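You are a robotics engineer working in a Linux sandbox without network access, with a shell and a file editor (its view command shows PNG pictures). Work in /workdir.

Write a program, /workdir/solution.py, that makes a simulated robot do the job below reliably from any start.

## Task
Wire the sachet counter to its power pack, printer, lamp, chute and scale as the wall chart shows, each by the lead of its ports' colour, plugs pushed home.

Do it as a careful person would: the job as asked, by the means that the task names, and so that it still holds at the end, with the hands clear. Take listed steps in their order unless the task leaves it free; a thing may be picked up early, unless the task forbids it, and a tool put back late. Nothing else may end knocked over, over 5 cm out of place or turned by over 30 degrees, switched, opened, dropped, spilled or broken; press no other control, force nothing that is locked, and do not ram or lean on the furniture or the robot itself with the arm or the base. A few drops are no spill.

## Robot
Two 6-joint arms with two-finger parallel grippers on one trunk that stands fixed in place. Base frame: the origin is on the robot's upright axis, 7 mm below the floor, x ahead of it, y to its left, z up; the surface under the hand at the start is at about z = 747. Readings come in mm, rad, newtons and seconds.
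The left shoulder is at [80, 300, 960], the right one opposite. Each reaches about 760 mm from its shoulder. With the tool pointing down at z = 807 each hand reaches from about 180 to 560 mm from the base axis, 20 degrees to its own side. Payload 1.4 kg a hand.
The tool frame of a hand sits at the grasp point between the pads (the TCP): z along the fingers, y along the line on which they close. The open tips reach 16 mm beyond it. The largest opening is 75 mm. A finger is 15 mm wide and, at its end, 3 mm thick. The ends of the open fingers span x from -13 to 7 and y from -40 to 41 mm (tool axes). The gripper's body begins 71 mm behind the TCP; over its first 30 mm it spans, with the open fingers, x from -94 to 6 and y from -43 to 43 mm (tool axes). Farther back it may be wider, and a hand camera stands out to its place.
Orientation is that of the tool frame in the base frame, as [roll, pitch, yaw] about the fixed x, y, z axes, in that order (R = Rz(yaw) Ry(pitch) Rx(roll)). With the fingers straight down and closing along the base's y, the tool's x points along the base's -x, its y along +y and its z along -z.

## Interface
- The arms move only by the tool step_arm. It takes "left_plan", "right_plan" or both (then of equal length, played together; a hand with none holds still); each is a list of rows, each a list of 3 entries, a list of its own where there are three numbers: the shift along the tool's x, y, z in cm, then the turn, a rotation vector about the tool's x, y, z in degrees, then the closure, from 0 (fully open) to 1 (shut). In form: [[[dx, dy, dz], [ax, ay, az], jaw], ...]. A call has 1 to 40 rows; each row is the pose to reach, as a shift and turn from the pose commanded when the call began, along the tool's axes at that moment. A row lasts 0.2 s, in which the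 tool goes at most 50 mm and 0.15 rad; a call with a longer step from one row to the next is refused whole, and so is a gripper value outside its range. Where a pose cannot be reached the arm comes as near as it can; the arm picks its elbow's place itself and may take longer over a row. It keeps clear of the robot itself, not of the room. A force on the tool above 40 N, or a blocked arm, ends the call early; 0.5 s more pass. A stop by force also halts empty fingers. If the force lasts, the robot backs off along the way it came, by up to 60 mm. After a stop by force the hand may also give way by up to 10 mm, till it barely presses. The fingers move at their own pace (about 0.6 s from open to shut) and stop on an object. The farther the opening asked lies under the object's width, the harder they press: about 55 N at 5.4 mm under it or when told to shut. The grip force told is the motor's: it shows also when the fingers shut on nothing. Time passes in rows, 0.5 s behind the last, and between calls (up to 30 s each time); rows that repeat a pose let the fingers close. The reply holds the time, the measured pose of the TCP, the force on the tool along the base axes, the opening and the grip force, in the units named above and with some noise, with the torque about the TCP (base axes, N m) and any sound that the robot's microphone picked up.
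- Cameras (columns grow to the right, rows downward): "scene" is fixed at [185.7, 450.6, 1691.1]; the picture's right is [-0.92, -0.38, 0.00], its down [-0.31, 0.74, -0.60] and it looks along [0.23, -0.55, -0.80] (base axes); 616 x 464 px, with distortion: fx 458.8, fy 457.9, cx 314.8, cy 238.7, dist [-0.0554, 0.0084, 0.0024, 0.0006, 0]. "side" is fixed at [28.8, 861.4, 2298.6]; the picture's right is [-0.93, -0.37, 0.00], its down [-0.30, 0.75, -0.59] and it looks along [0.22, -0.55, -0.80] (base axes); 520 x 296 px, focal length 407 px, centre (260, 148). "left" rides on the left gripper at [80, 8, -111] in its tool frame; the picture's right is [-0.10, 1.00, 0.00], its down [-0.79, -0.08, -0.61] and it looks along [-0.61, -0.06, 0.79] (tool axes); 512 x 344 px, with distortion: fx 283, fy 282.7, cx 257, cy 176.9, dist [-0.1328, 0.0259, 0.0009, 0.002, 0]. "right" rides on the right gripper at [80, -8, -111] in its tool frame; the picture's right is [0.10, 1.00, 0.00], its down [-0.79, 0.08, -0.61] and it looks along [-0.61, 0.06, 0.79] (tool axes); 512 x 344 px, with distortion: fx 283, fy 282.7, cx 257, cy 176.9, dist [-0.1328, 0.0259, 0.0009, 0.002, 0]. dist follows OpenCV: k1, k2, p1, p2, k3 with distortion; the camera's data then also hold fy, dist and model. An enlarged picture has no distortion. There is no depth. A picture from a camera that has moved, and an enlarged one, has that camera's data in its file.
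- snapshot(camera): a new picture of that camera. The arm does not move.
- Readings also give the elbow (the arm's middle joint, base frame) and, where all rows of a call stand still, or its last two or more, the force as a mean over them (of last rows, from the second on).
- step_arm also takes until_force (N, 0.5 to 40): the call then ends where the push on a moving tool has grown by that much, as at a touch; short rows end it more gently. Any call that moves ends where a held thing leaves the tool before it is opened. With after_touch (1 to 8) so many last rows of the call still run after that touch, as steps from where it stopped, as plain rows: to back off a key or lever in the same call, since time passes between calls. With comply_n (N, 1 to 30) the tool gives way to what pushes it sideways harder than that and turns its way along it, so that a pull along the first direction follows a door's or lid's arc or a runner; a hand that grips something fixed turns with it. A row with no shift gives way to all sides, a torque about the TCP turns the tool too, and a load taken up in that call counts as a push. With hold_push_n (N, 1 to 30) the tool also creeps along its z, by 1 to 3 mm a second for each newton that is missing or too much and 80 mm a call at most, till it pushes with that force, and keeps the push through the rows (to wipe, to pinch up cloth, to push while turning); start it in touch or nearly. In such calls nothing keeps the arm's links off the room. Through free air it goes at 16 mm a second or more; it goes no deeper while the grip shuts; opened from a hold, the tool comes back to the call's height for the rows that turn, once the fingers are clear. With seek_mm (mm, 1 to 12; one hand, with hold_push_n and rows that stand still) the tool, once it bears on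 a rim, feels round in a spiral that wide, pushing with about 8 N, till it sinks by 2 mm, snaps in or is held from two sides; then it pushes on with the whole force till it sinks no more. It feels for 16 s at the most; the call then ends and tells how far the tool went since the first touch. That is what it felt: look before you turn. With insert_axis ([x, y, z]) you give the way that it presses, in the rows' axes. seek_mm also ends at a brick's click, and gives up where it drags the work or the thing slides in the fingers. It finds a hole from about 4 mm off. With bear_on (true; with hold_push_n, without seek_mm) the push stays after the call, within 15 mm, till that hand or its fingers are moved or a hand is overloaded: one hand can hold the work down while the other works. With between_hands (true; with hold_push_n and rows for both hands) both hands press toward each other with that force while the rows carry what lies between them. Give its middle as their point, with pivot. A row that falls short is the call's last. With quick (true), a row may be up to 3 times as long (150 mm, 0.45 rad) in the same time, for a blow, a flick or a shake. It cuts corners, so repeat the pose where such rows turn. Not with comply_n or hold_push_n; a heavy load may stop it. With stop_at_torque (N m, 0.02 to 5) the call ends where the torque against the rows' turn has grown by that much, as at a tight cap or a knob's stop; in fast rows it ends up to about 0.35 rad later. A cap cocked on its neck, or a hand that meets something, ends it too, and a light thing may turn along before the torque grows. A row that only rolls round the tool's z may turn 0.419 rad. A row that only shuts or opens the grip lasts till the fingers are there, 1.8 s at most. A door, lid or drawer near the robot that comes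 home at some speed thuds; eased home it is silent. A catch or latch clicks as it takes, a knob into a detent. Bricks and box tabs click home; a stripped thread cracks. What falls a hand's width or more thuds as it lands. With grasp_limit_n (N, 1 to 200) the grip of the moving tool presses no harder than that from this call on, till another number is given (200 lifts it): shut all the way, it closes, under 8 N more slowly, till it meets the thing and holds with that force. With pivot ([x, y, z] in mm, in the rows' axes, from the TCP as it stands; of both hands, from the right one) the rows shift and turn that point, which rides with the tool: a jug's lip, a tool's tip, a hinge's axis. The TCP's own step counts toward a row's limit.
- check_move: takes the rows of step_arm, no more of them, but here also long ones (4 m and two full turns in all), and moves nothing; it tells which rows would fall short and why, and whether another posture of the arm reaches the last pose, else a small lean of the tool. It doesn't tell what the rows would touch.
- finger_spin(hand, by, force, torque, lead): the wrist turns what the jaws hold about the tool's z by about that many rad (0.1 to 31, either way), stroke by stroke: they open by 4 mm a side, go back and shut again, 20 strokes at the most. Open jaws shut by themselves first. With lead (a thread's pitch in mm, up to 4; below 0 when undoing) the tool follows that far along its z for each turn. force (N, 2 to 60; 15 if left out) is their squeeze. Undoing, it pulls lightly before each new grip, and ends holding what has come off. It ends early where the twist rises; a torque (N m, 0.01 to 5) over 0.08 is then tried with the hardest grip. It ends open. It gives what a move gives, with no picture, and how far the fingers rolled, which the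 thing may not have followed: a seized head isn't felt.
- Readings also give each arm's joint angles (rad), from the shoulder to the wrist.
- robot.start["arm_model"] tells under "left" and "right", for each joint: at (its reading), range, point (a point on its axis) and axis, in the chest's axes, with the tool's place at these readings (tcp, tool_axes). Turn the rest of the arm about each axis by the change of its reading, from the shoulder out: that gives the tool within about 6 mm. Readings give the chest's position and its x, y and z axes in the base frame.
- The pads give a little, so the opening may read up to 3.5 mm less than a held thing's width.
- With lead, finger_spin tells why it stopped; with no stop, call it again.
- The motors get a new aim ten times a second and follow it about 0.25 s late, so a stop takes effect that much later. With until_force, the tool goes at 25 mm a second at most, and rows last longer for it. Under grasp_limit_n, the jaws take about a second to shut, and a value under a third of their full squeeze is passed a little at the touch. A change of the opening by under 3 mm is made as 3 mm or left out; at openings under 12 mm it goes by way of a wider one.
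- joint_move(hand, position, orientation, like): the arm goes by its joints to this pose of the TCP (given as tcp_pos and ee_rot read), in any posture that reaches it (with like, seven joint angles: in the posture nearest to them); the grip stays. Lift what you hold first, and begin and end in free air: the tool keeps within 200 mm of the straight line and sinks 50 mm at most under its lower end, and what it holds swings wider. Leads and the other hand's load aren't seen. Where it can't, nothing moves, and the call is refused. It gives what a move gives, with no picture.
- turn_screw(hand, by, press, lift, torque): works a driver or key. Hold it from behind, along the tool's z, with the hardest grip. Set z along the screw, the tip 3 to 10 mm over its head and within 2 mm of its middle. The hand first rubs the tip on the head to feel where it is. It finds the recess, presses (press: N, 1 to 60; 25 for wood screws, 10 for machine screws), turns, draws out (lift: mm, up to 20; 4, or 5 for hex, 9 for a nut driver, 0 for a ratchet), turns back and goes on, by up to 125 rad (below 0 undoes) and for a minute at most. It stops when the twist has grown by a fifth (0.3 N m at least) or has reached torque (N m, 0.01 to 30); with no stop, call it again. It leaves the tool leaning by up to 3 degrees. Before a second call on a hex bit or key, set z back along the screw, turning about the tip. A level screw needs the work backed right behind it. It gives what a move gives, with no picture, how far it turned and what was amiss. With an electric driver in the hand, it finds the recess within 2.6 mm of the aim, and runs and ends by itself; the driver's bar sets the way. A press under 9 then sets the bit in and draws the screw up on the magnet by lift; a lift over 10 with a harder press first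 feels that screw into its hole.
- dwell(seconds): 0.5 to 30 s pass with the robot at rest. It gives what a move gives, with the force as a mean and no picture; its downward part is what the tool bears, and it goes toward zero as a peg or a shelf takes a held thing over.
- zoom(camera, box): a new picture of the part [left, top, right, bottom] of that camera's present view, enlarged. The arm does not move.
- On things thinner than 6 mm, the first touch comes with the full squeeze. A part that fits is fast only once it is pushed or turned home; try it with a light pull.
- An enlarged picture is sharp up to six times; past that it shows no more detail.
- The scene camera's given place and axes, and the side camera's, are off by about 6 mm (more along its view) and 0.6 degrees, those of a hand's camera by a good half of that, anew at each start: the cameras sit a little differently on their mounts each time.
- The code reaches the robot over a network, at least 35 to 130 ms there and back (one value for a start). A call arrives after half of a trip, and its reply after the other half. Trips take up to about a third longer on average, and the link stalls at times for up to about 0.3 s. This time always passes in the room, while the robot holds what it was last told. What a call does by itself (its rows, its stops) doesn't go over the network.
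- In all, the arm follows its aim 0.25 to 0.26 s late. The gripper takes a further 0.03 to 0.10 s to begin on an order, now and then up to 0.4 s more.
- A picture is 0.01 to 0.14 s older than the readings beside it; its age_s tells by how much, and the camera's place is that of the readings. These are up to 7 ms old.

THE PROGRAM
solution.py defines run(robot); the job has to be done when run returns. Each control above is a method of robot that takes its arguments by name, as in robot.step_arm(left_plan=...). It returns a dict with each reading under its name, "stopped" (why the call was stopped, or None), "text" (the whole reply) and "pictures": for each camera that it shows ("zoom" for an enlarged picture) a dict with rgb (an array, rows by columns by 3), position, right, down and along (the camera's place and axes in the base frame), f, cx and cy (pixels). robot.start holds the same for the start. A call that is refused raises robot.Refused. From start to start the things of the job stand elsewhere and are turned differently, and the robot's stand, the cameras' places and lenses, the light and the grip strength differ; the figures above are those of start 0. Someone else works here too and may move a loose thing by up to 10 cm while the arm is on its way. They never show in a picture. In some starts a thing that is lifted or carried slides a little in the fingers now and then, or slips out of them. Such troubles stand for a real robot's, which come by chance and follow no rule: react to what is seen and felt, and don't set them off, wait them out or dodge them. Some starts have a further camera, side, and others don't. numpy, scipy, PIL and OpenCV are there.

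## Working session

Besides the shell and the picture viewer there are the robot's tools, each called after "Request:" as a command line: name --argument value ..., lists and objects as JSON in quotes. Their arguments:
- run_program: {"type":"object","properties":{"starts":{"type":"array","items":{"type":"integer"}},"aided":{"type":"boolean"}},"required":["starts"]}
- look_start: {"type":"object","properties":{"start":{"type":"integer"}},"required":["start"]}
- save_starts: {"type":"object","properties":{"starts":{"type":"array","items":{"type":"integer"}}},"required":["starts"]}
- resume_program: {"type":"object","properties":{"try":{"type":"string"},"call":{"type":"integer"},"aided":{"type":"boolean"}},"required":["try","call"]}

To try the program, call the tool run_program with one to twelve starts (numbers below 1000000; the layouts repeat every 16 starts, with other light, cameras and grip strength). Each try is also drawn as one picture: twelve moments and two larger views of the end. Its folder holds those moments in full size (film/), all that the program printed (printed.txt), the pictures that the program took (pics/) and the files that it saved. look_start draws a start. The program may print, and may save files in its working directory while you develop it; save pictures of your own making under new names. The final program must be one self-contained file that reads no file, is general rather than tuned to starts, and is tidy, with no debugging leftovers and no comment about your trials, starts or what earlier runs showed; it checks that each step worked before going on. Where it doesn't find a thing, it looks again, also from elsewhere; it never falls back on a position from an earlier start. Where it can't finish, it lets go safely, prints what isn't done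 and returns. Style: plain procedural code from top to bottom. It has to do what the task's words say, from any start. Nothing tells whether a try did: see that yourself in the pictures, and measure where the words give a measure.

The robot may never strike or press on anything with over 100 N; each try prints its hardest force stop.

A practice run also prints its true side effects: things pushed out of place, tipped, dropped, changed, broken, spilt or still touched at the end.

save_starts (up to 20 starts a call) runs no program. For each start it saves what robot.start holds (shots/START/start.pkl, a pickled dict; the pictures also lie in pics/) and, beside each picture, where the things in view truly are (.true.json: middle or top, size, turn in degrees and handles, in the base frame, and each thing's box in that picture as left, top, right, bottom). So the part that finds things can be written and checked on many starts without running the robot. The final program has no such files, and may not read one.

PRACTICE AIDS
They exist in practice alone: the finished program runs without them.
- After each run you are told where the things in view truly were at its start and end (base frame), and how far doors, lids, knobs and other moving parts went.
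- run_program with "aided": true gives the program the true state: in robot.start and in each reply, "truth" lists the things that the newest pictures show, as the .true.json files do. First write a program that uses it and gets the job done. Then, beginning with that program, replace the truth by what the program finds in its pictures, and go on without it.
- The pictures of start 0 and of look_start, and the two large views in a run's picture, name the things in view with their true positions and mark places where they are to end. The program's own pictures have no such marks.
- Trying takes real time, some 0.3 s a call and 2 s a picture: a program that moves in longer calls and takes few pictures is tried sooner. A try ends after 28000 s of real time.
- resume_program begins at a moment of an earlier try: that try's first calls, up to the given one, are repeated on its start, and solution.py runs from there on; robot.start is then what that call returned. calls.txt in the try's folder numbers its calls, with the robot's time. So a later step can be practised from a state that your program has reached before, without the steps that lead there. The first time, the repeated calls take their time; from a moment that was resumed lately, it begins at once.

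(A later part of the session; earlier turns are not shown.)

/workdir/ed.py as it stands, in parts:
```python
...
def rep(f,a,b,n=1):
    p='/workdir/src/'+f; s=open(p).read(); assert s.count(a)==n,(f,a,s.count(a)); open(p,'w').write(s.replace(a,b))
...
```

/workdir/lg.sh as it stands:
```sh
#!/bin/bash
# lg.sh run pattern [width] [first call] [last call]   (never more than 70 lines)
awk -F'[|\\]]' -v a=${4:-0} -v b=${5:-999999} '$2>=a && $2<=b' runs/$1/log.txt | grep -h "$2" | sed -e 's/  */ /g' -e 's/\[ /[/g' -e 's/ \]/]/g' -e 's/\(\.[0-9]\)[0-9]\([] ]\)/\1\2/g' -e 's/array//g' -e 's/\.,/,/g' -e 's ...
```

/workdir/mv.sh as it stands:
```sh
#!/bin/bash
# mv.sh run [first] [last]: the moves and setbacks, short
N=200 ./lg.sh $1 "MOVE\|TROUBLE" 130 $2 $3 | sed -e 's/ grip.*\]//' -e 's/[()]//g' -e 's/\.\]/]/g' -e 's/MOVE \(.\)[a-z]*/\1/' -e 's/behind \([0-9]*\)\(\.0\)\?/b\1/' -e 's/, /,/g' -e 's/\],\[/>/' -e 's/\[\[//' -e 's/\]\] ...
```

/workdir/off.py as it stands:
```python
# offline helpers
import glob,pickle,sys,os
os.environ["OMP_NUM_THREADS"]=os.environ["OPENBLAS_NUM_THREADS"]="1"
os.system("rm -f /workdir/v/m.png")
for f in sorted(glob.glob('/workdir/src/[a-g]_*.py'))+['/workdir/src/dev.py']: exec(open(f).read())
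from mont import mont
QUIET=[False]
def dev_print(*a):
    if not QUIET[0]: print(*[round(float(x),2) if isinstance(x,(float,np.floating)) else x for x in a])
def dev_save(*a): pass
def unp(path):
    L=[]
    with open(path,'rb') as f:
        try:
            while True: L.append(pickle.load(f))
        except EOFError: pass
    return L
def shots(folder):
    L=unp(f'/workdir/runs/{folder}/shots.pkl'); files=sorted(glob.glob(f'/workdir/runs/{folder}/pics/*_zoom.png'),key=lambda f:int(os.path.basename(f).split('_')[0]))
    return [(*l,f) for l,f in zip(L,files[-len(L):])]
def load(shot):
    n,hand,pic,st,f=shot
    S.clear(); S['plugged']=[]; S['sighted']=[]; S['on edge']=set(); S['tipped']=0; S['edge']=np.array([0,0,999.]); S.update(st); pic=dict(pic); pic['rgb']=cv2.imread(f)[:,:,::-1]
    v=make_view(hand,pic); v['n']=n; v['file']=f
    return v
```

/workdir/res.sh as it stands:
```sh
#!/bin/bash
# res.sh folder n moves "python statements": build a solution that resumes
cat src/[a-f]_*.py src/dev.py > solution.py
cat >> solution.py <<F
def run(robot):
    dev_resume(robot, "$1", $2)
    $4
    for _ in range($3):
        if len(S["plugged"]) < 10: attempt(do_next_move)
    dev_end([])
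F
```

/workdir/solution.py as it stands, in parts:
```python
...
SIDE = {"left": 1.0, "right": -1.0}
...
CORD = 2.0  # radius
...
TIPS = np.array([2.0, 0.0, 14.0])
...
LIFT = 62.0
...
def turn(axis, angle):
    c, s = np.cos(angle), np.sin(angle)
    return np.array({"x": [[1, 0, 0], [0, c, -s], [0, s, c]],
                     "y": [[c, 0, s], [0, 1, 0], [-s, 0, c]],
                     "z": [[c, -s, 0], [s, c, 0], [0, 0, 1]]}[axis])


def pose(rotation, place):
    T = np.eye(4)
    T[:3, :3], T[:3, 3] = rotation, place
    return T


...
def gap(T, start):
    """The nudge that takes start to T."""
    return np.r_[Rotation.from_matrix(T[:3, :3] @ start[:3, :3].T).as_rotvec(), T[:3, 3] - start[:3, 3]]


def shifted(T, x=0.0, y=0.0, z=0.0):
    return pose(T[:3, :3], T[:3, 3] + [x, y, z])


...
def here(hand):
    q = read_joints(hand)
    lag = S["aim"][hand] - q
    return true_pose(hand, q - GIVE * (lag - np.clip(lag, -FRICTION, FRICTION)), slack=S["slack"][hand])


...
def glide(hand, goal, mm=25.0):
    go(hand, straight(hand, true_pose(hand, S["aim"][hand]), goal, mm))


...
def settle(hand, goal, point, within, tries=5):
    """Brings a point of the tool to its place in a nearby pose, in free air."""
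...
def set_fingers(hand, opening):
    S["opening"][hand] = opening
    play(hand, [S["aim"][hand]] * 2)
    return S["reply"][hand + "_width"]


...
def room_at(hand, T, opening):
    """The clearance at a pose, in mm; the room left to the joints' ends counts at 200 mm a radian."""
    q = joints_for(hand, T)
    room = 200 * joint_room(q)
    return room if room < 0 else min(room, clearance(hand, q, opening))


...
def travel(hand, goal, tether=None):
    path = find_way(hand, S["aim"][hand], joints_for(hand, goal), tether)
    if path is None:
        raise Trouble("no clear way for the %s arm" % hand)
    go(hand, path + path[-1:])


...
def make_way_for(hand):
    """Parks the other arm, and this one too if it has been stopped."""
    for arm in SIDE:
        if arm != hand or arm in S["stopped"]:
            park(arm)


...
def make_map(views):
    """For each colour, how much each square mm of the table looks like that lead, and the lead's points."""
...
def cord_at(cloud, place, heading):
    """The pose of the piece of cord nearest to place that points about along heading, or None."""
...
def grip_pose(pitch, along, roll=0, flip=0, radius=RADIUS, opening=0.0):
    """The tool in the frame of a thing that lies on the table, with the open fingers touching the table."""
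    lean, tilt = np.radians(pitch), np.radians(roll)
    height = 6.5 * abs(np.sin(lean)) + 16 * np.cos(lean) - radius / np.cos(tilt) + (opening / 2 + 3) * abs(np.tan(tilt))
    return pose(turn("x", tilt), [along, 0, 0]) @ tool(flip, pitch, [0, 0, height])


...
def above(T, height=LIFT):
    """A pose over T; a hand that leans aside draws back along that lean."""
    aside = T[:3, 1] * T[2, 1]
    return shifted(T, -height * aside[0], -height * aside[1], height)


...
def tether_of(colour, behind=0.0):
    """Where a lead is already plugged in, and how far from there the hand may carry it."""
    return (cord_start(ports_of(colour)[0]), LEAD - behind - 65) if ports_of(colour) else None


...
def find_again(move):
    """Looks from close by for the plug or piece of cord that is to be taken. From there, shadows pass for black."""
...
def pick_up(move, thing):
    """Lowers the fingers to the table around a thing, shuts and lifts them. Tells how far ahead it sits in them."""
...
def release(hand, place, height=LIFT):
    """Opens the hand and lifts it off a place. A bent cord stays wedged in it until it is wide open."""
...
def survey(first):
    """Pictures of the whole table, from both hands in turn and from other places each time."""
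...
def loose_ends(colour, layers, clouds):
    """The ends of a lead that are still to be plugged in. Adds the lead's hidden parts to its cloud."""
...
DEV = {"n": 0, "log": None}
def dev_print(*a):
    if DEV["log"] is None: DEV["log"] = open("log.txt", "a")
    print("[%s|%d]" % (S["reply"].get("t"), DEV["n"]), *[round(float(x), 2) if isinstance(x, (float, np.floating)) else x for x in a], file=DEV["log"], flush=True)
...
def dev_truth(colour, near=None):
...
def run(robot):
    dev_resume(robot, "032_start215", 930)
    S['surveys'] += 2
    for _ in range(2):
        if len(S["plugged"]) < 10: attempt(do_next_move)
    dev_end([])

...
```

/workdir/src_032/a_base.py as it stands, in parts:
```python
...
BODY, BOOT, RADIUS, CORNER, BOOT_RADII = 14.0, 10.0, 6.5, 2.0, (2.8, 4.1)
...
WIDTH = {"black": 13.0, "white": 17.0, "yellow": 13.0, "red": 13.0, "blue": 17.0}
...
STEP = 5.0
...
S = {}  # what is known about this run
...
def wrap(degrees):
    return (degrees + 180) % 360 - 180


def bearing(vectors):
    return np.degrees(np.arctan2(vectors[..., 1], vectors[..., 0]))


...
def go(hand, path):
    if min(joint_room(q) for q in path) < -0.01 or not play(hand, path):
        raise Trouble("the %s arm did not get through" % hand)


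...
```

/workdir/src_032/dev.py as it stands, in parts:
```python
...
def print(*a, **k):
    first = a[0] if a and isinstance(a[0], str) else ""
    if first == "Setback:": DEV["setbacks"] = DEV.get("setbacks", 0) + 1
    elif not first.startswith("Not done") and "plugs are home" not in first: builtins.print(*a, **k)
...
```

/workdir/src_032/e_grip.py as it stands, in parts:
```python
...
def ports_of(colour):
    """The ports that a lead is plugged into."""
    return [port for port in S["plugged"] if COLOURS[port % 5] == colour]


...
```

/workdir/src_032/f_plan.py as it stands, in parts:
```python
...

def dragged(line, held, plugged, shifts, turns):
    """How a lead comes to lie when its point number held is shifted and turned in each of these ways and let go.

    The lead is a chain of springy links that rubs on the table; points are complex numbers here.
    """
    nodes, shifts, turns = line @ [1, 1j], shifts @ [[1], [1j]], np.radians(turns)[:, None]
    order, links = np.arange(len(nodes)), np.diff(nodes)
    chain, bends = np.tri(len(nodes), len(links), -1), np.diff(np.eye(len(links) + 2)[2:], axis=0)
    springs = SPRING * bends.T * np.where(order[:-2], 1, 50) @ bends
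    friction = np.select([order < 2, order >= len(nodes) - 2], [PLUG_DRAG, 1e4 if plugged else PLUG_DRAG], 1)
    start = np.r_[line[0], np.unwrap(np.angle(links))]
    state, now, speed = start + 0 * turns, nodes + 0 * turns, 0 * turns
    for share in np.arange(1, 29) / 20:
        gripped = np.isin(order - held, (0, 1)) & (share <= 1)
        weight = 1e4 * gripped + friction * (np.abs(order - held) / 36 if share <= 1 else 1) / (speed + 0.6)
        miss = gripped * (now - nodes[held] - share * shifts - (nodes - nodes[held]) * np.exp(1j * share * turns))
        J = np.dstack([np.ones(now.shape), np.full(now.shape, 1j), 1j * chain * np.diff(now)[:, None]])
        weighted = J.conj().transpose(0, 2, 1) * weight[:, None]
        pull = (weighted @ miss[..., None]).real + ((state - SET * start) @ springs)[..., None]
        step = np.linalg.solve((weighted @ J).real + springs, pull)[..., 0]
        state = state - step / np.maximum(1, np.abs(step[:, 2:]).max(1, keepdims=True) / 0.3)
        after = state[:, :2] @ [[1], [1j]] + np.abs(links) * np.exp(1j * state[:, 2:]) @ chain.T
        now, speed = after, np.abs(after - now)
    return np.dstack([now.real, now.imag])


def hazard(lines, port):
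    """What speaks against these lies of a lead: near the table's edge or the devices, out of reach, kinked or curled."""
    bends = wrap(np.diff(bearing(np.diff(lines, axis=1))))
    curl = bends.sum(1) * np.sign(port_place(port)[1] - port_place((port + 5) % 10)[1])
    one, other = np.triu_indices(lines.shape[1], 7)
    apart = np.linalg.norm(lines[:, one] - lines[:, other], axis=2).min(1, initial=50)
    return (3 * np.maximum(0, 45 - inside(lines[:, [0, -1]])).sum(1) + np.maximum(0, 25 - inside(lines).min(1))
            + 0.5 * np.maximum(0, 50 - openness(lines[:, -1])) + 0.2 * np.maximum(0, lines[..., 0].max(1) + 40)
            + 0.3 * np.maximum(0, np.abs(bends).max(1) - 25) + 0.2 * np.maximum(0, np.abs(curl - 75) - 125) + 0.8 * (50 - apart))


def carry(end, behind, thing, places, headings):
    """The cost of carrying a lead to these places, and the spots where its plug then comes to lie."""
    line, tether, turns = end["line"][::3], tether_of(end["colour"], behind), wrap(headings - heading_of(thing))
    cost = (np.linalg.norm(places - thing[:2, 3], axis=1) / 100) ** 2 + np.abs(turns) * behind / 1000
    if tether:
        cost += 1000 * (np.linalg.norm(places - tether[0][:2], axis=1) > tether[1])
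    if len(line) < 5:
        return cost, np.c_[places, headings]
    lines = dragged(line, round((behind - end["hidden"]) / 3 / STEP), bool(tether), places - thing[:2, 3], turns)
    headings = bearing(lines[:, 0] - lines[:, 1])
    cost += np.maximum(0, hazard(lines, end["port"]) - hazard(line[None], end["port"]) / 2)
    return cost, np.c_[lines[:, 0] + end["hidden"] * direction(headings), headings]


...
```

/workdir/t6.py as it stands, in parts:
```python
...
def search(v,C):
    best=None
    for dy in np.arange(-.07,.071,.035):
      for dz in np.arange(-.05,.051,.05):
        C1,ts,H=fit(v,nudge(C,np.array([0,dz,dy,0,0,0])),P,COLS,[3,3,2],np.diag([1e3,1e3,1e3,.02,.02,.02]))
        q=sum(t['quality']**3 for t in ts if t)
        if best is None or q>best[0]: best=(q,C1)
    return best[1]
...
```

```bash
cd /workdir; cat > t55.py <<'F'
from off import *
import off,inspect
src=open('src/f_plan.py').read(); a=src.index('def dragged'); b=src.index('def hazard')
code=src[a:b].replace('def dragged','def dragged2').replace('np.arange(1, 29)','np.arange(1, 21)')
exec(code,off.__dict__)
rows=[]
for f in sorted(glob.glob('cache/02[348]*')+glob.glob('cache/03*')):
    D=pickle.load(open(f,'rb'))
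    for d,d2 in zip(D,D[1:]):
        m=d['move']
        if not m or not m['ok'] or m['target'] is None: continue
        S.clear(); S.update(d['S'])
        e=[e for e in d['ends'] if e['port']==m['port']]; e2=[e for e in d2['ends'] if e['port']==m['port']]
        if not e or not e2 or len(e[0]['line'])<40 or len(e2[0]['line'])<40: continue
        e=e[0]; e2=e2[0]; line=e['line'][::3]
        args=(line,round((m['behind']-e['hidden'])/15),bool(ports_of(m['colour'])),(m['target']-m['thing'])[None,:2],wrap(np.array([m['target'][2]-m['thing'][2]])))
        def sharp(l):
            h=np.unwrap(np.radians(bearing(np.diff(l,axis=0)))); return np.degrees(np.abs(h[3:]-h[:-3]).max())
        rows.append((sharp(off.dragged2(*args)[0]),sharp(dragged(*args)[0]),sharp(line),sharp(e2['line'][::3]),f[6:-4],d['n'],m['colour'],m['behind'],args[2]))
rows.sort(reverse=True); print(len(rows))
for i,r in enumerate(rows):
    if i<14 or (r[4]=='032_start215' and 600<r[5]<900) or (r[4]=='024_start43' and 480<r[5]<650): print(i,*[round(x) for x in r[:4]],*r[4:])
A=np.array([r[:4] for r in rows]); print(np.percentile(A,[25,50,75,90,97],axis=0).round()); print(np.corrcoef(A.T).round(2))
F
python3 t55.py; B=0 SC=0.7 python3 mp.py 024_start43:488,523,586,623,660,696
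```

```text
337
0 192 65 76 102 023_start7 783 blue 300.0 True
1 177 46 45 113 023_start13 507 blue 300.0 True
2 165 44 55 64 023_start11 882 blue 285.0 True
3 154 45 40 119 028_start28 472 white 270.0 True
4 147 76 92 114 028_start59 547 white 210.0 True
5 145 130 158 154 024_start43 623 blue 180.0 True
6 144 53 15 91 028_start75 835 blue 165.0 True
7 140 56 50 67 024_start43 324 white 150.0 True
8 139 82 118 92 028_start59 626 white 0.0 True
9 137 98 114 118 028_start59 584 white 246.0 True
10 137 41 37 126 031_start203 481 black 270.0 True
11 135 32 48 85 023_start8 370 black 225.0 True
12 132 41 24 83 023_start8 1026 blue 255.0 True
13 132 47 34 106 028_start17 581 white 195.0 True
19 128 54 63 132 032_start215 818 blue 180.0 True
27 119 126 132 150 032_start215 853 blue 150.0 True
29 117 42 57 158 024_start43 586 blue 180.0 True
45 107 31 24 63 032_start215 781 blue 225.0 True
113 72 75 110 123 032_start215 694 blue 330.0 False
283 30 32 43 110 032_start215 653 blue 60.0 False
330 15 18 27 23 024_start43 488 blue 0.0 False
[[ 37.  27.  32.  36.]
 [ 59.  43.  45.  56.]
 [ 84.  58.  69.  85.]
 [113.  87. 114. 119.]
 [137. 106. 139. 139.]]
[[1.   0.65 0.53 0.73]
 [0.65 1.   0.92 0.84]
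 [0.53 0.92 1.   0.78]
 [0.73 0.84 0.78 1.  ]]
```

View /workdir/v/m.png

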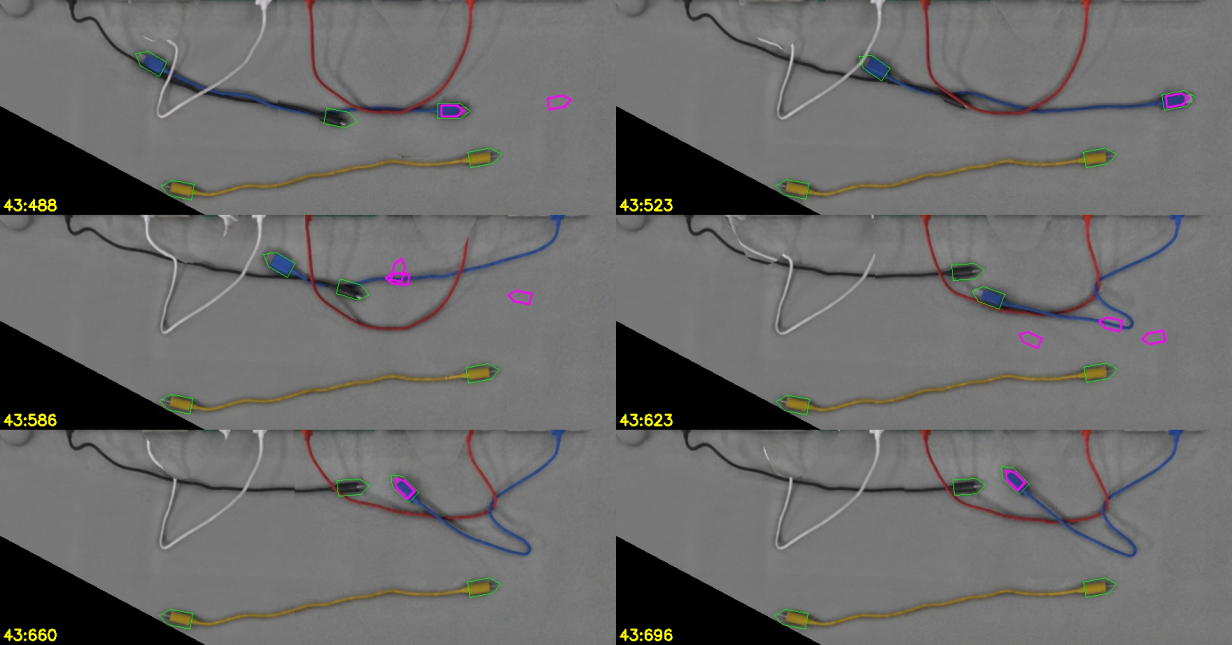

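```bash
cd /workdir; python3 - <<'F'
import glob,re
for d in sorted(glob.glob('runs/0[123]*')):
    try: L=open(d+'/log.txt').readlines()
    except: continue
    cur=None; out=[]
    for l in L:
        m=re.search(r'\|(\d+)\] MOVE (\w+) (\w+) (\d) behind ([\d.]+)',l)
        if m: cur=m
        s=re.search(r'shut ([\d.]+)',l)
        if s and cur and cur[3] in('blue','white') and float(cur[5])==0: out.append((cur[1],cur[3][0]+cur[4],float(s[1])))
    odd=[o for o in out if 5<o[2]<14.5 or o[2]>17.2]
    if odd: print(d[5:],len(odd),[o for o in out if o[1]==odd[0][1]][:7])
F
```

```text
015_start1 1 [('238', 'w6', 17.3), ('564', 'w6', 16.0)]
015_start3 1 [('288', 'w6', 16.0), ('457', 'w6', 16.0), ('548', 'w6', 16.3), ('639', 'w6', 16.3), ('819', 'w6', 18.0)]
022_start0 7 [('527', 'w6', 16.1), ('661', 'w6', 12.3), ('693', 'w6', 12.2), ('726', 'w6', 12.2), ('759', 'w6', 18.4), ('789', 'w6', 12.2), ('824', 'w6', 20.5)]
023_start0 1 [('94', 'b9', 16.0), ('135', 'b9', 16.1), ('175', 'b9', 16.1), ('217', 'b9', 16.1), ('255', 'b9', 16.1), ('297', 'b9', 16.1), ('339', 'b9', 16.1)]
023_start10 1 [('103', 'w6', 17.8), ('140', 'w6', 16.0)]
023_start12 1 [('509', 'w6', 11.8), ('810', 'w6', 16.0), ('849', 'w6', 16.3)]
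023_start5 1 [('754', 'b4', 17.5), ('873', 'b4', 16.0)]
023_start8 2 [('935', 'b9', 17.7), ('974', 'b9', 16.2)]
024_start14 1 [('709', 'b4', 17.4), ('747', 'b4', 16.2)]
024_start18 2 [('275', 'w6', 17.9), ('312', 'w6', 16.0)]
024_start25 2 [('381', 'b4', 17.7), ('499', 'b4', 16.2)]
024_start43 16 [('660', 'b4', 11.8), ('696', 'b4', 12.1), ('733', 'b4', 12.1), ('775', 'b4', 12.1), ('812', 'b4', 12.1), ('852', 'b4', 12.1), ('889', 'b4', 12.1)]
025_start43 2 [('698', 'b4', 12.4), ('736', 'b4', 12.1)]
028_start17 1 [('313', 'b9', 17.6), ('351', 'b9', 16.2), ('388', 'b9', 16.1)]
028_start24 3 [('848', 'w1', 12.1), ('888', 'w1', 12.2), ('925', 'w1', 12.2), ('1109', 'w1', 16.2), ('1148', 'w1', 16.2)]
028_start41 2 [('280', 'b9', 18.0), ('315', 'b9', 16.2)]
028_start75 2 [('293', 'w6', 17.6), ('333', 'w6', 16.1)]
031_start200 1 [('666', 'b9', 17.9), ('703', 'b9', 16.0)]
031_start201 3 [('279', 'b9', 17.3), ('315', 'b9', 16.2)]
031_start206 1 [('568', 'b4', 17.4), ('607', 'b4', 16.2)]
032_start1001 1 [('506', 'w6', 17.5), ('543', 'w6', 16.0)]
032_start1003 1 [('767', 'b4', 18.0), ('806', 'b4', 16.0)]
032_start1010 1 [('328', 'w6', 17.7), ('365', 'w6', 16.0)]
032_start212 1 [('103', 'w1', 17.9), ('225', 'w1', 16.1)]
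032_start215 31 [('894', 'b4', 12.1), ('931', 'b4', 12.1), ('1004', 'b4', 12.1), ('1048', 'b4', 12.1), ('1088', 'b4', 12.1), ('1123', 'b4', 12.1), ('1203', 'b4', 12.1)]
033_start215 3 [('949', 'b4', 12.1), ('997', 'b4', 12.1), ('1034', 'b4', 12.1)]
034_start215 1 [('949', 'b4', 12.1)]
035_start215 1 [('948', 'b4', 12.1)]
```

```bash
cd /workdir; cat > x33.py <<'F'

def trial(sign):
    views = survey(min(SIDE, key=is_parked))
    layers, clouds = make_map(views)
    end = loose_ends("blue", layers, clouds)[0]
    line = end["line"]; k = 9
    thing = cord_at(clouds["blue"], line[k], bearing(line[k - 2] - line[k + 2]))
    opts = []
    for hand, flip, pitch, dh, dx in itertools.product(SIDE, (0, 180), (0, 15, -15), (0, 15, -15, 30, -30), (0, 30, -30)):
        grip = grip_pose(pitch, 0, 0, flip, CORD, 15)
        target = shifted(thing, x=dx) @ pose(turn("z", np.radians(dh)) @ turn("x", sign * 1.15), [0, 0, 9])
        room = min(room_at(hand, above(T @ grip, h), 15.0) for T in (thing, target) for h in (0, LIFT))
        opts.append((min(room, 10) - abs(dh) / 30 - abs(pitch) / 30 - abs(dx) / 60, hand, grip, target))
    room, hand, grip, target = max(opts, key=lambda o: o[0])
    dev_print("TRIAL", sign, room, hand, thing[:2, 3], dev_truth("blue")[0])
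    if room < 0: return
    move = dict(end, hand=hand, thing=thing, behind=45, grip=grip, target=target)
    make_way_for(hand)
    S["opening"][hand] = 15.0
    travel(hand, above(thing @ grip))
    pick_up(move, find_again(move))
    goal = target @ grip
    travel(hand, above(goal), tether_of("blue", 45))
    glide(hand, above(goal, 10), 14)
    settle(hand, goal, TIPS, [8, 8, 2], 3)
    S["robot"].snapshot(camera=hand); DEV["n"] += 1
    dev_print("TRIAL laid", gap(here(hand), goal) * [57, 57, 57, 1, 1, 1], S["reply"][hand + "_width"], dev_truth("blue")[0])
    set_fingers(hand, 12.0)
    S["robot"].snapshot(camera=hand); DEV["n"] += 1
    dev_print("TRIAL open", dev_truth("blue")[0])
    release(hand, goal)
    S["robot"].snapshot(camera=hand); DEV["n"] += 1
    dev_print("TRIAL after", dev_truth("blue")[0])
F
./res.sh 032_start215 930 0 "attempt(trial, -1); attempt(trial, 1)"; cat x33.py >> solution.py
```

```text
(no output)
```

Request:
resume_program --try "032_start215" --call 930 --aided true

```text
start 215: the program ran to its end; ended at 1150 s after 59 calls; force stops 0; side effects: none; picture: runs/036_start215/film.png
truly, at the start (base frame, mm): black lead middle [423.0, 242.0, 753.0]; black plug middle [415.0, 429.0, 755.0], turned 53.0 degrees; black plug middle [317.0, 62.0, 755.0], turned 142.0 degrees; white lead middle [394.0, 228.0, 752.0]; white plug middle [376.0, 422.0, 755.0], turned -21.0 degrees; white plug middle [450.0, 38.0, 755.0], turned -174.0 degrees; yellow lead middle [246.0, 99.0, 751.0]; yellow plug middle [291.0, 270.0, 755.0], turned -64.0 degrees; yellow plug middle [350.0, -77.0, 755.0], turned -126.0 degrees; red lead middle [493.0, 92.0, 751.0]; red plug middle [494.0, 308.0, 755.0], turned -4.0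 degrees; red plug middle [548.0, -115.0, 755.0], turned -153.0 degrees; blue lead middle [375.0, 150.0, 751.0]; blue plug middle [289.0, 341.0, 755.0], turned 43.0 degrees; blue plug middle [433.0, -53.0, 755.0], turned -142.0 degrees; large check weight middle [457.0, 573.0, 780.0], turned 9.0 degrees
truly, at the end (base frame, mm): black lead middle [373.0, 375.0, 769.0]; black plug middle [461.0, 485.0, 788.0], turned -80.0 degrees; black plug middle [490.0, 289.0, 788.0], turned -82.0 degrees; white lead middle [384.0, 284.0, 763.0]; white plug middle [476.0, 383.0, 788.0], turned -80.0 degrees; white plug middle [498.0, 239.0, 788.0], turned -80.0 degrees; yellow lead middle [411.0, 93.0, 768.0]; yellow plug middle [508.0, 191.0, 788.0], turned -82.0 degrees; yellow plug middle [534.0, 23.0, 788.0], turned -81.0 degrees; red lead middle [429.0, 22.0, 767.0]; red plug middle [516.0, 141.0, 788.0], turned -81.0 degrees; red plug middle [547.0, -63.0, 788.0], turned -82.0 degrees; blue lead middle [438.0, -193.0, 769.0]; blue plug middle [373.0, -97.0, 757.0], turned -168.0 degrees; blue plug middle [565.0, -180.0, 788.0], turned -81.0 degrees; large check weight middle [457.0, 573.0, 780.0], turned 9.0 degrees
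home 0 plugged 9 setbacks 0
```

```bash
cd /workdir; ./lg.sh 036_start215 "TRIAL\|MOVE\|shut\|TROUBLE\|>>" 220;  python3 - <<'F'
import cv2,numpy as np,glob
fs=sorted(glob.glob('runs/036_start215/pics/1*_right.png')+glob.glob('runs/036_start215/pics/1*_left.png'))[-6:]; print(fs)
a=[cv2.imread(f)[:260,60:460] for f in fs]
cv2.imwrite('v/m.png',np.vstack([np.hstack(a[i:i+3]) for i in range(0,len(a),3)]))
F
```

```text
[949] TRIAL -1 9.0 right [-201.1 -341.0] [-187.0 -306.9 -29.6 -87.3 90.]
[958] shut 1.8 -0.85
[964] TRIAL laid [-0.2 -0.1 0.1 0.2 1.0 -1.6] 1.8 [-151.4 -310.6 -28.6 -158.3 88.]
[966] TRIAL open [-152.7 -308.8 -29.6 -124.3 90.]
[970] TRIAL after [-178.6 -303.8 -16.6 133.6 46.]
[989] TRIAL 1 -19.9 right [-204.3 -306.5] [-185.6 -274.6 -29.6 -89.3 90.]
['runs/036_start215/pics/1024_right.png', 'runs/036_start215/pics/1026_right.png', 'runs/036_start215/pics/1030_right.png']
```

View /workdir/v/m.png

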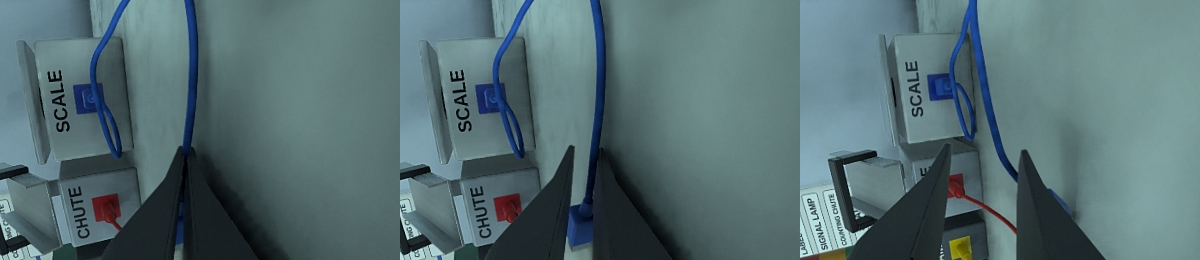

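```bash
cd /workdir; cat > t55.py <<'F'
from off import *
import off,inspect
src=open('src_032/f_plan.py').read(); a=src.index('def dragged'); b=src.index('def hazard')
code=src[a:b].replace('def dragged','def dragged2').replace('np.arange(1, 29)','np.arange(1, 21)')
exec(code,off.__dict__)
rows=[]
B=lambda l: np.abs(wrap(np.diff(bearing(np.diff(l,axis=0)))))
for f in sorted(glob.glob('cache/02[348]*')+glob.glob('cache/03*')):
    D=pickle.load(open(f,'rb'))
    for d,d2 in zip(D,D[1:]):
        m=d['move']
        if not m or not m['ok'] or m['target'] is None or d['S'].get('on edge'): continue
        S.clear(); S.update(d['S'])
        e=[e for e in d['ends'] if e['port']==m['port']]; e2=[e for e in d2['ends'] if e['port']==m['port']]
        if not e or not e2 or len(e[0]['line'])<40 or len(e2[0]['line'])<40: continue
        e=e[0]; e2=e2[0]; line=e['line'][::3]
        args=(line,round((m['behind']-e['hidden'])/15),bool(ports_of(m['colour'])),(m['target']-m['thing'])[None,:2],wrap(np.array([m['target'][2]-m['thing'][2]])))
        rows.append((B(off.dragged2(*args)[0]),B(line),B(e2['line'][::3]),f[6:-4],d['n'],m['colour'],m['behind'],args[2]))
print(len(rows))
y=np.array([np.maximum(0,r[2]-20).sum()-np.maximum(0,r[1]-20).sum() for r in rows])
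for t in (15,20,25,30,35):
    x=np.array([np.maximum(0,r[0]-np.maximum(t,r[1])).sum() for r in rows])
    print(t,np.corrcoef(x,y)[0,1].round(2),np.polyfit(x,y,1).round(2),np.percentile(x,[50,75,90,97]).round(),[(r[4],round(a),round(b)) for r,a,b in zip(rows,x,y) if (r[3]=='032_start215' and 600<r[4]<900) or (r[3]=='024_start43' and 480<r[4]<650) or (r[3]=='028_start24' and 750<r[4]<850)])
F
python3 t55.py
```

```text
323
15 0.44 [ 0.25 -1.06] [  5.  36.  85. 143.] [(488, 0, 0), (586, 123, 154), (623, 1, -27), (813, 140, 71), (653, 0, 59), (694, 0, 4), (781, 142, 38), (818, 121, 74), (853, 80, 13)]
20 0.44 [0.31 0.38] [  0.  13.  63. 113.] [(488, 0, 0), (586, 83, 154), (623, 0, -27), (813, 108, 71), (653, 0, 59), (694, 0, 4), (781, 112, 38), (818, 96, 74), (853, 63, 13)]
25 0.42 [0.39 1.41] [ 0.  4. 43. 89.] [(488, 0, 0), (586, 51, 154), (623, 0, -27), (813, 78, 71), (653, 0, 59), (694, 0, 4), (781, 86, 38), (818, 71, 74), (853, 45, 13)]
30 0.4 [0.48 2.19] [ 0.  0. 21. 62.] [(488, 0, 0), (586, 31, 154), (623, 0, -27), (813, 50, 71), (653, 0, 59), (694, 0, 4), (781, 59, 38), (818, 46, 74), (853, 33, 13)]
35 0.37 [0.58 2.93] [ 0.  0. 11. 44.] [(488, 0, 0), (586, 12, 154), (623, 0, -27), (813, 26, 71), (653, 0, 59), (694, 0, 4), (781, 35, 38), (818, 26, 74), (853, 23, 13)]
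```

```bash
cd /workdir; python3 - <<'F'
from ed import *
f='src/f_plan.py'
rep(f,'''    """How a lead comes to lie when its point number held is shifted and turned in each of these ways and let go.
''','''    """How a lead lies when its point number held is shifted and turned in each of these ways, and once it is let go.
''')
rep(f,'''    state, now, speed = start + 0 * turns, nodes + 0 * turns, 0 * turns
''','''    state, now, speed, lies = start + 0 * turns, nodes + 0 * turns, 0 * turns, {}
''')
rep(f,'''        now, speed = after, np.abs(after - now)
    return np.dstack([now.real, now.imag])
''','''        now, speed = after, np.abs(after - now)
        lies["held" if share <= 1 else "let go"] = np.dstack([now.real, now.imag])
    return lies["held"], lies["let go"]


def bends_of(lines):
    return wrap(np.diff(bearing(np.diff(lines, axis=-2))))
''')
rep(f,"    bends = wrap(np.diff(bearing(np.diff(lines, axis=1))))\n","    bends = bends_of(lines)\n")
rep(f,'''    """The cost of carrying a lead to these places, and the spots where its plug then comes to lie."""
''','''    """The cost of carrying a lead to these places, and the spots where its plug then comes to lie.

    Sharp bends stay in the cord and may twist a flat plug onto its edge.
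    """
''')
rep(f,'''    lines = dragged(line, round((behind - end["hidden"]) / 3 / STEP), bool(tether), places - thing[:2, 3], turns)
''','''    bent, lines = dragged(line, round((behind - end["hidden"]) / 3 / STEP), bool(tether), places - thing[:2, 3], turns)
    kinks = np.maximum(0, np.abs(bends_of(bent)) - np.maximum(20, np.abs(bends_of(line)))).sum(1)
    cost += kinks * (0.6 if WIDTH[end["colour"]] > 2 * RADIUS else 0.1)
''')
F
sed -i 's/wrap(np.array(\[heading_of(T)-heading_of(m\[.thing.\])\])))\[0\]/wrap(np.array([heading_of(T)-heading_of(m["thing"])])))[1][0]/' t46.py
cat >> t55.py <<'F'
x=np.array([np.maximum(0,r[0]-np.maximum(20,r[1])).sum() for r in rows])
print(' '.join('%s:%d'%(r[3],r[4]) for r,a in zip(rows,x) if a>45 and r[5] in('white','blue')))
F
python3 t55.py | tail -1 > a.txt; cat a.txt; python3 t46.py $(cat a.txt)
```

```text
023_start1:378 023_start11:882 023_start11:921 023_start13:507 023_start6:572 023_start6:898 023_start7:783 023_start8:1026 024_start43:324 024_start43:586 024_start43:812 024_start43:971 024_start43:1247 024_start43:1432 028_start17:440 028_start17:581 028_start20:790 028_start20:902 028_start22:653 028_start24:813 028_start26:192 028_start28:472 028_start31:366 028_start37:444 028_start59:547 028_start59:626 028_start75:835 031_start204:640 032_start213:513 032_start214:657 032_start215:781 032_start215:818 032_start215:853Traceback (most recent call last):
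  File "<stdin>", line 3, in <module>
  File "/workdir/ed.py", line 3, in rep
    p='/workdir/src/'+f; s=open(p).read(); assert s.count(a)==n,(f,a,s.count(a)); open(p,'w').write(s.replace(a,b))
                           ~~~~^^^
FileNotFoundError: [Errno 2] No such file or directory: '/workdir/src/src/f_plan.py'
Traceback (most recent call last):
  File "/workdir/t46.py", line 23, in <module>
    l=dragged(m['line'][::3],round((m['behind']-m['hidden'])/15),bool(ports_of(m['colour'])),(T-m['thing'])[None,:2,3],wrap(np.array([heading_of(T)-heading_of(m["thing"])])))[1][0]
      ~~~~~~~~~~~~~~~~~~~~~~~~~~~~~~~~~~~~~~~~~~~~~~~~~~~~~~~~~~~~~~~~~~~~~~~~~~~~~~~~~~~~~~~~~~~~~~~~~~~~~~~~~~~~~~~~~~~~~~~~~~~~~~~~~~~~~~~~~~~~~~~~~~~~~~~~~~~~~~~~~~~~~~~~^^^
IndexError: index 1 is out of bounds for axis 0 with size 1
```

View /workdir/v/m.png

```text
The path /workdir/v/m.png does not exist. Please provide a valid path.
```

```bash
cd /workdir; python3 - <<'F'
from ed import *
f='f_plan.py'
rep(f,'''    """How a lead comes to lie when its point number held is shifted and turned in each of these ways and let go.
''','''    """How a lead lies when its point number held is shifted and turned in each of these ways, and once it is let go.
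''')
rep(f,'''    state, now, speed = start + 0 * turns, nodes + 0 * turns, 0 * turns
''','''    state, now, speed, lies = start + 0 * turns, nodes + 0 * turns, 0 * turns, {}
''')
rep(f,'''        now, speed = after, np.abs(after - now)
    return np.dstack([now.real, now.imag])
''','''        now, speed = after, np.abs(after - now)
        lies["held" if share <= 1 else "let go"] = np.dstack([now.real, now.imag])
    return lies["held"], lies["let go"]


def bends_of(lines):
    return wrap(np.diff(bearing(np.diff(lines, axis=-2))))
''')
rep(f,"    bends = wrap(np.diff(bearing(np.diff(lines, axis=1))))\n","    bends = bends_of(lines)\n")
rep(f,'''    """The cost of carrying a lead to these places, and the spots where its plug then comes to lie."""
''','''    """The cost of carrying a lead to these places, and the spots where its plug then comes to lie.

    Sharp bends stay in the cord and may twist a flat plug onto its edge.
    """
''')
rep(f,'''    lines = dragged(line, round((behind - end["hidden"]) / 3 / STEP), bool(tether), places - thing[:2, 3], turns)
''','''    bent, lines = dragged(line, round((behind - end["hidden"]) / 3 / STEP), bool(tether), places - thing[:2, 3], turns)
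    kinks = np.maximum(0, np.abs(bends_of(bent)) - np.maximum(20, np.abs(bends_of(line)))).sum(1)
    cost += kinks * (0.6 if WIDTH[end["colour"]] > 2 * RADIUS else 0.1)
''')
F
python3 t46.py 023_start1:378 023_start11:882 023_start13:507 023_start6:572 023_start7:783 023_start8:1026 024_start43:324,586 028_start17:440,581 028_start20:790,902 028_start22:653 028_start24:813 028_start26:192 028_start28:472 028_start31:366 028_start37:444 028_start59:547 028_start75:835 031_start204:640 032_start213:513 032_start215:781,818
```

```text
(no output)
```

View /workdir/v/m.png

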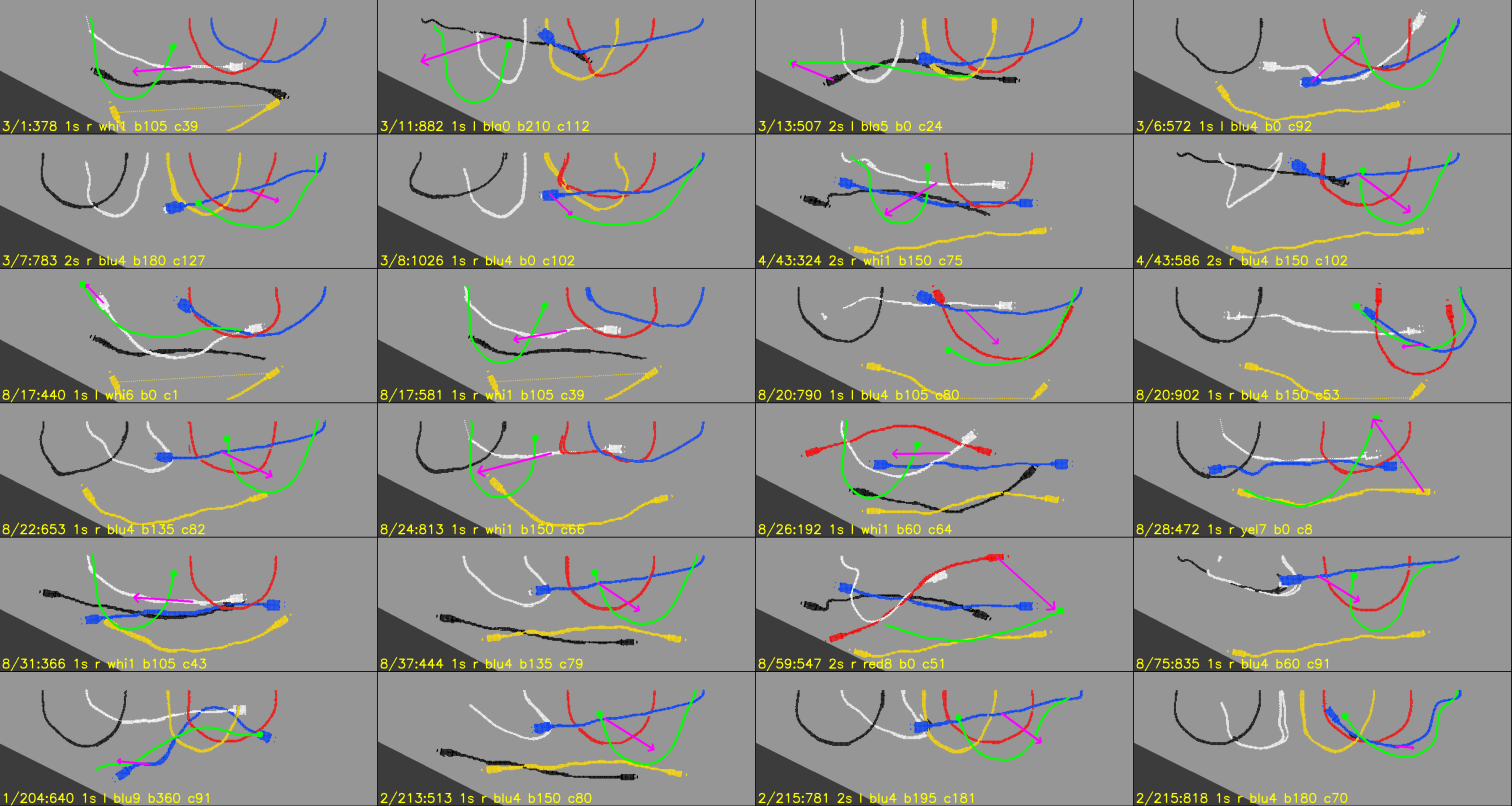

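```bash
cd /workdir; sed -i 's/cost += kinks \* (0.6 if WIDTH\[end\["colour"\]\] > 2 \* RADIUS else 0.1)/cost += kinks * (0.4 if WIDTH[end["colour"]] > 2 * RADIUS else 0.15)/' src/f_plan.py; python3 t46.py 023_start11:882 023_start13:507 023_start6:572 023_start7:783 023_start8:1026 024_start43:324,586 028_start17:440 028_start24:813 028_start28:472 028_start59:547 028_start75:835 031_start204:640 032_start215:781,818,853
```

```text
(no output)
```

View /workdir/v/m.png

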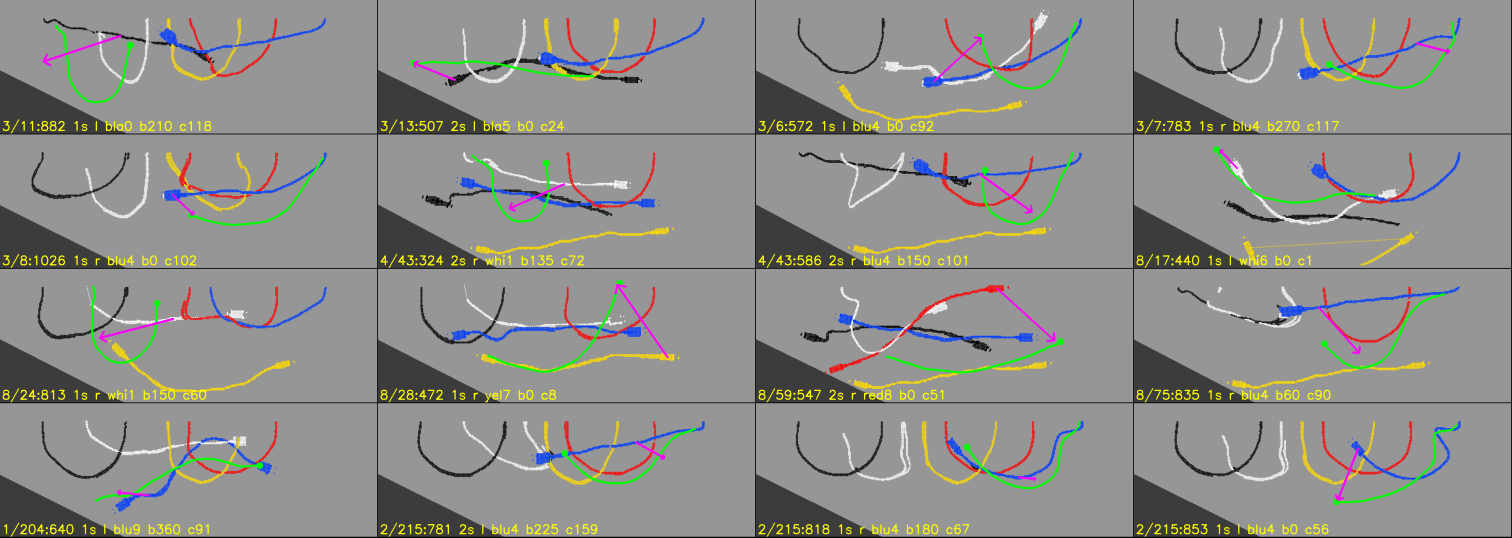

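```bash
cd /workdir; ./mv.sh 032_start212 | grep blue; ./lg.sh 032_start1010 "." 170 860 880; ./mv.sh 032_start1010 840 900
```

```text
[464] l blue 9 b0 -36,-161,-85>-90,-110,-20 112 
[504] r blue 9 b0 -85,-116,-40 23 
[551] r blue 4 b0 -130,-18,75>-110,-160,80 64 
[591] r blue 4 b0 -108,-117,75 15 
[861] plug yellow [-242. 116.] 65 0.98
[861] plug yellow [-220. -267.] -50 0.98
[861] plug yellow [-232. -249.] 115 0.62
[861] plug yellow [-304. 1.] -125 0.61
[861] plug yellow [-235. -245.] 115 0.6
[861] plug yellow [-301. 9.] -130 0.52
[861] plug yellow [-291. -196.] -65 0.51
[861] end yellow 7 [-220. -267.] True 0 {} 80 [('r', 0, True, 10)]
[861] end yellow 2 [-242. 116.] True 0 {} 100 [('r', 0, True, 9), ('r', 0, True, 12)]
[861] MOVE right yellow 7 behind 0 [([-220, -267, -50.])] grip [0.6 -0.3 -0.7] 90 s-24
[866] plug yellow [-215. -274.] -55 0.97
[866] plug yellow [-225. -257.] 115 0.64
[866] plug yellow [-255. -224.] 130 0.53
[866] plug yellow [-255. -224.] 130 0.52
[866] again [-4.9 5. -7.] 37.47
[867] fit yellow [0.0 -1.5 2.9 -5.7 0.6 0.] 1.6
[870] fit yellow [-0.2 1.2 0.2 -0.0 0.3 2.2] 1.63
[871] steer [0. 28. 0. -49. -7. -15.] [-2. 30. -0. -58. -6. -16.] [0.1 -0.6 0.2 1.4 0.7 -0.6]
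[872] steer [0. 65. 0. -49. 0. 0.] [-1. 63. 0. -53. -0. 3.] [-0.1 -0.3 0.0 1.0 0.3 0.1]
[873] down [-0.1 -0.1 0.1 0.6 0.5 1.0]
[874] >> ['stopped in row 1 (right hand): the force on the tool passed its limit at 40 N (the readings are from after the stop); the commanded pose is now the measured on
[874] shut 16.6 0.07
[874] TROUBLE the fingers do not hold the yellow lead

[861] r yellow 7 b0 -220,-267,-50 90 s-24 ! MISS yellow lead
[900] r yellow 2 b0 -242,120,60 29 s12
```

```bash
cd /workdir; ./lg.sh 032_start212 "MOVE\|snap\|>>" 60 | awk '{printf "%s | ", $0} END {print ""}' | cut -c1-2200; ./lg.sh 032_start212 "push\|touch\|seated\|ease\|held\|port\|>>" 150 591 650; cat snaps.py
```

```text
[103] MOVE right white 1 behind 0 [([-85, -181, -90.]), ([-1 | [139] MOVE left white 6 behind 0 [([-98, 246, 90.])] grip [0 | [203] >> ['heard: snap'] | [225] MOVE left white 1 behind 0 [([-109, -136, -55.])] grip | [263] >> ['heard: snap'] | [285] MOVE right red 8 behind 0 [([-48, -244, -80.]), ([-130 | [320] MOVE right red 8 behind 0 [([-131, -291, -30.])] grip  | [348] >> ['heard: snap'] | [376] MOVE left red 3 behind 120.0 [([-110, -38, 57.]), ([-1 | [414] MOVE left red 3 behind 0 [([-101, -40, 30.])] grip [0. | [442] >> ['heard: snap'] | [464] MOVE left blue 9 behind 0 [([-36, -161, -85.]), ([-90, | [504] MOVE right blue 9 behind 0 [([-85, -116, -40.])] grip  | [529] >> ['heard: snap'] | [551] MOVE right blue 4 behind 0 [([-130, -18, 75.]), ([-110 | [591] MOVE right blue 4 behind 0 [([-108, -117, 75.])] grip  | [693] MOVE left black 5 behind 0 [([-128, 314, 30.])] grip [ | [716] >> ['heard: snap'] | [738] MOVE left black 0 behind 0 [([-207, -33, -90.])] grip  | [764] >> ['heard: snap'] | [786] MOVE right yellow 7 behind 0 [([-286, -281, -45.]), ([ | [824] MOVE left yellow 7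 behind 0 [([-199, -200, -125.]), ([ | [862] MOVE right yellow 2 behind 0 [([-228, 149, 120.])] gri | [894] >> ['heard: snap'] | [916] MOVE left yellow 7 behind 0 [([-227, -333, -95.])] gri | [942] >> ['heard: snap'] | 
[612] held [-0.6 10.5 1.1 4.9 -0.3 5.8] 16.3
[613] port 4 [0.2 0.4 -0.8] {2: 0.97, 3: 0.78, 4: 0.95, 7: 0.93}
[617] touch [0.7 2.6 0.7]
[618] push 5 [1.7 1.9 1.2] [-5.9 -0.4 -0.1] [0.2 0.5 0.3]
[619] push 9 [1.7 2.4 1.1] [-11.8 -0.8 0.4] [0.0 0.5 0.4]
[620] push 13 [1.7 2.3 0.9] [-14.5 0.4 1.2] [-0.2 0.5 0.6]
[623] held [0.1 11.1 0.5 4.6 0.5 5.2] 16.1
[624] port 4 [-0.3 1.6 -0.0] {2: 0.62, 3: 0.83, 4: 0.98, 7: 0.9}
[628] touch [-1.0 1.1 -1.4]
[629] push 5 [5.1 -1.1 3.0] [-3.6 -1.9 -1.4] [0.8 -0.3 0.2]
[630] push 9 [8.3 -0.4 2.3] [-9.4 -1.5 1.5] [0.3 -0.5 -0.1]
[631] push 13 [8.4 -0.3 1.8] [-16.6 -1.6 3.2] [0.1 -0.3 -0.2]
[632] push 17 [8.2 -0.1 1.6] [-19.8 -1.3 0.8] [0.1 -0.3 -0.3]
[633] push 21 [8.5 -0.4 1.1] [-20.1 -1.1 -0.2] [0.2 -0.2 -0.3]
[634] push 22 [9.2 -0.1 1.0] [-25.3 -2.9 3.1] [-0.0 0.1 -0.3]
[635] push 27 [10.1 0.1 0.6] [-31. -2.9 4.4] [-0.5 0.8 -0.3]
[636] ease 13.0 23.5 [11.2 -0.8 1.4] [-0.5 0.8 -0.4]
[637] ease 5.0 16.3 [11.9 -2.3 1.8] [-0.7 0.8 -0.4]
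[638] ease -3.0 -6.1 [10.6 -0.2 3.2] [0.1 -0.2 -0.2]
[648] port 4 [-0.5 0.4 -1.3] {2: 0.97, 3: 0.88, 4: 0.86, 7: 0.96}
[649] seated 4 3.6 [1.02, 0.98, 1.03, 1.0]
import re,sys,glob
for d in sorted(sum([glob.glob('runs/%s_start*'%a) for a in sys.argv[1:]],[])):
    out=[]; port=None; last=None; snap=False
    for l in open(d+'/log.txt'):
        m=re.search(r'\]   port (\d)',l)
        if m: port=int(m.group(1)); last=None
        if 'snap' in l: snap=True
        m=re.search(r'\]   push (\d+) \[(.*?)\] \[(.*?)\]',l)
        if m:
            f=-float(m.group(3).split()[0])
            if snap: out.append((port%5,'%s:%s/%.0f'%('KWYRB'[port%5],last,f))); snap=False
            last='%.0f'%f
    print(d[5:],' '.join(o[1] for o in sorted(out)))
```

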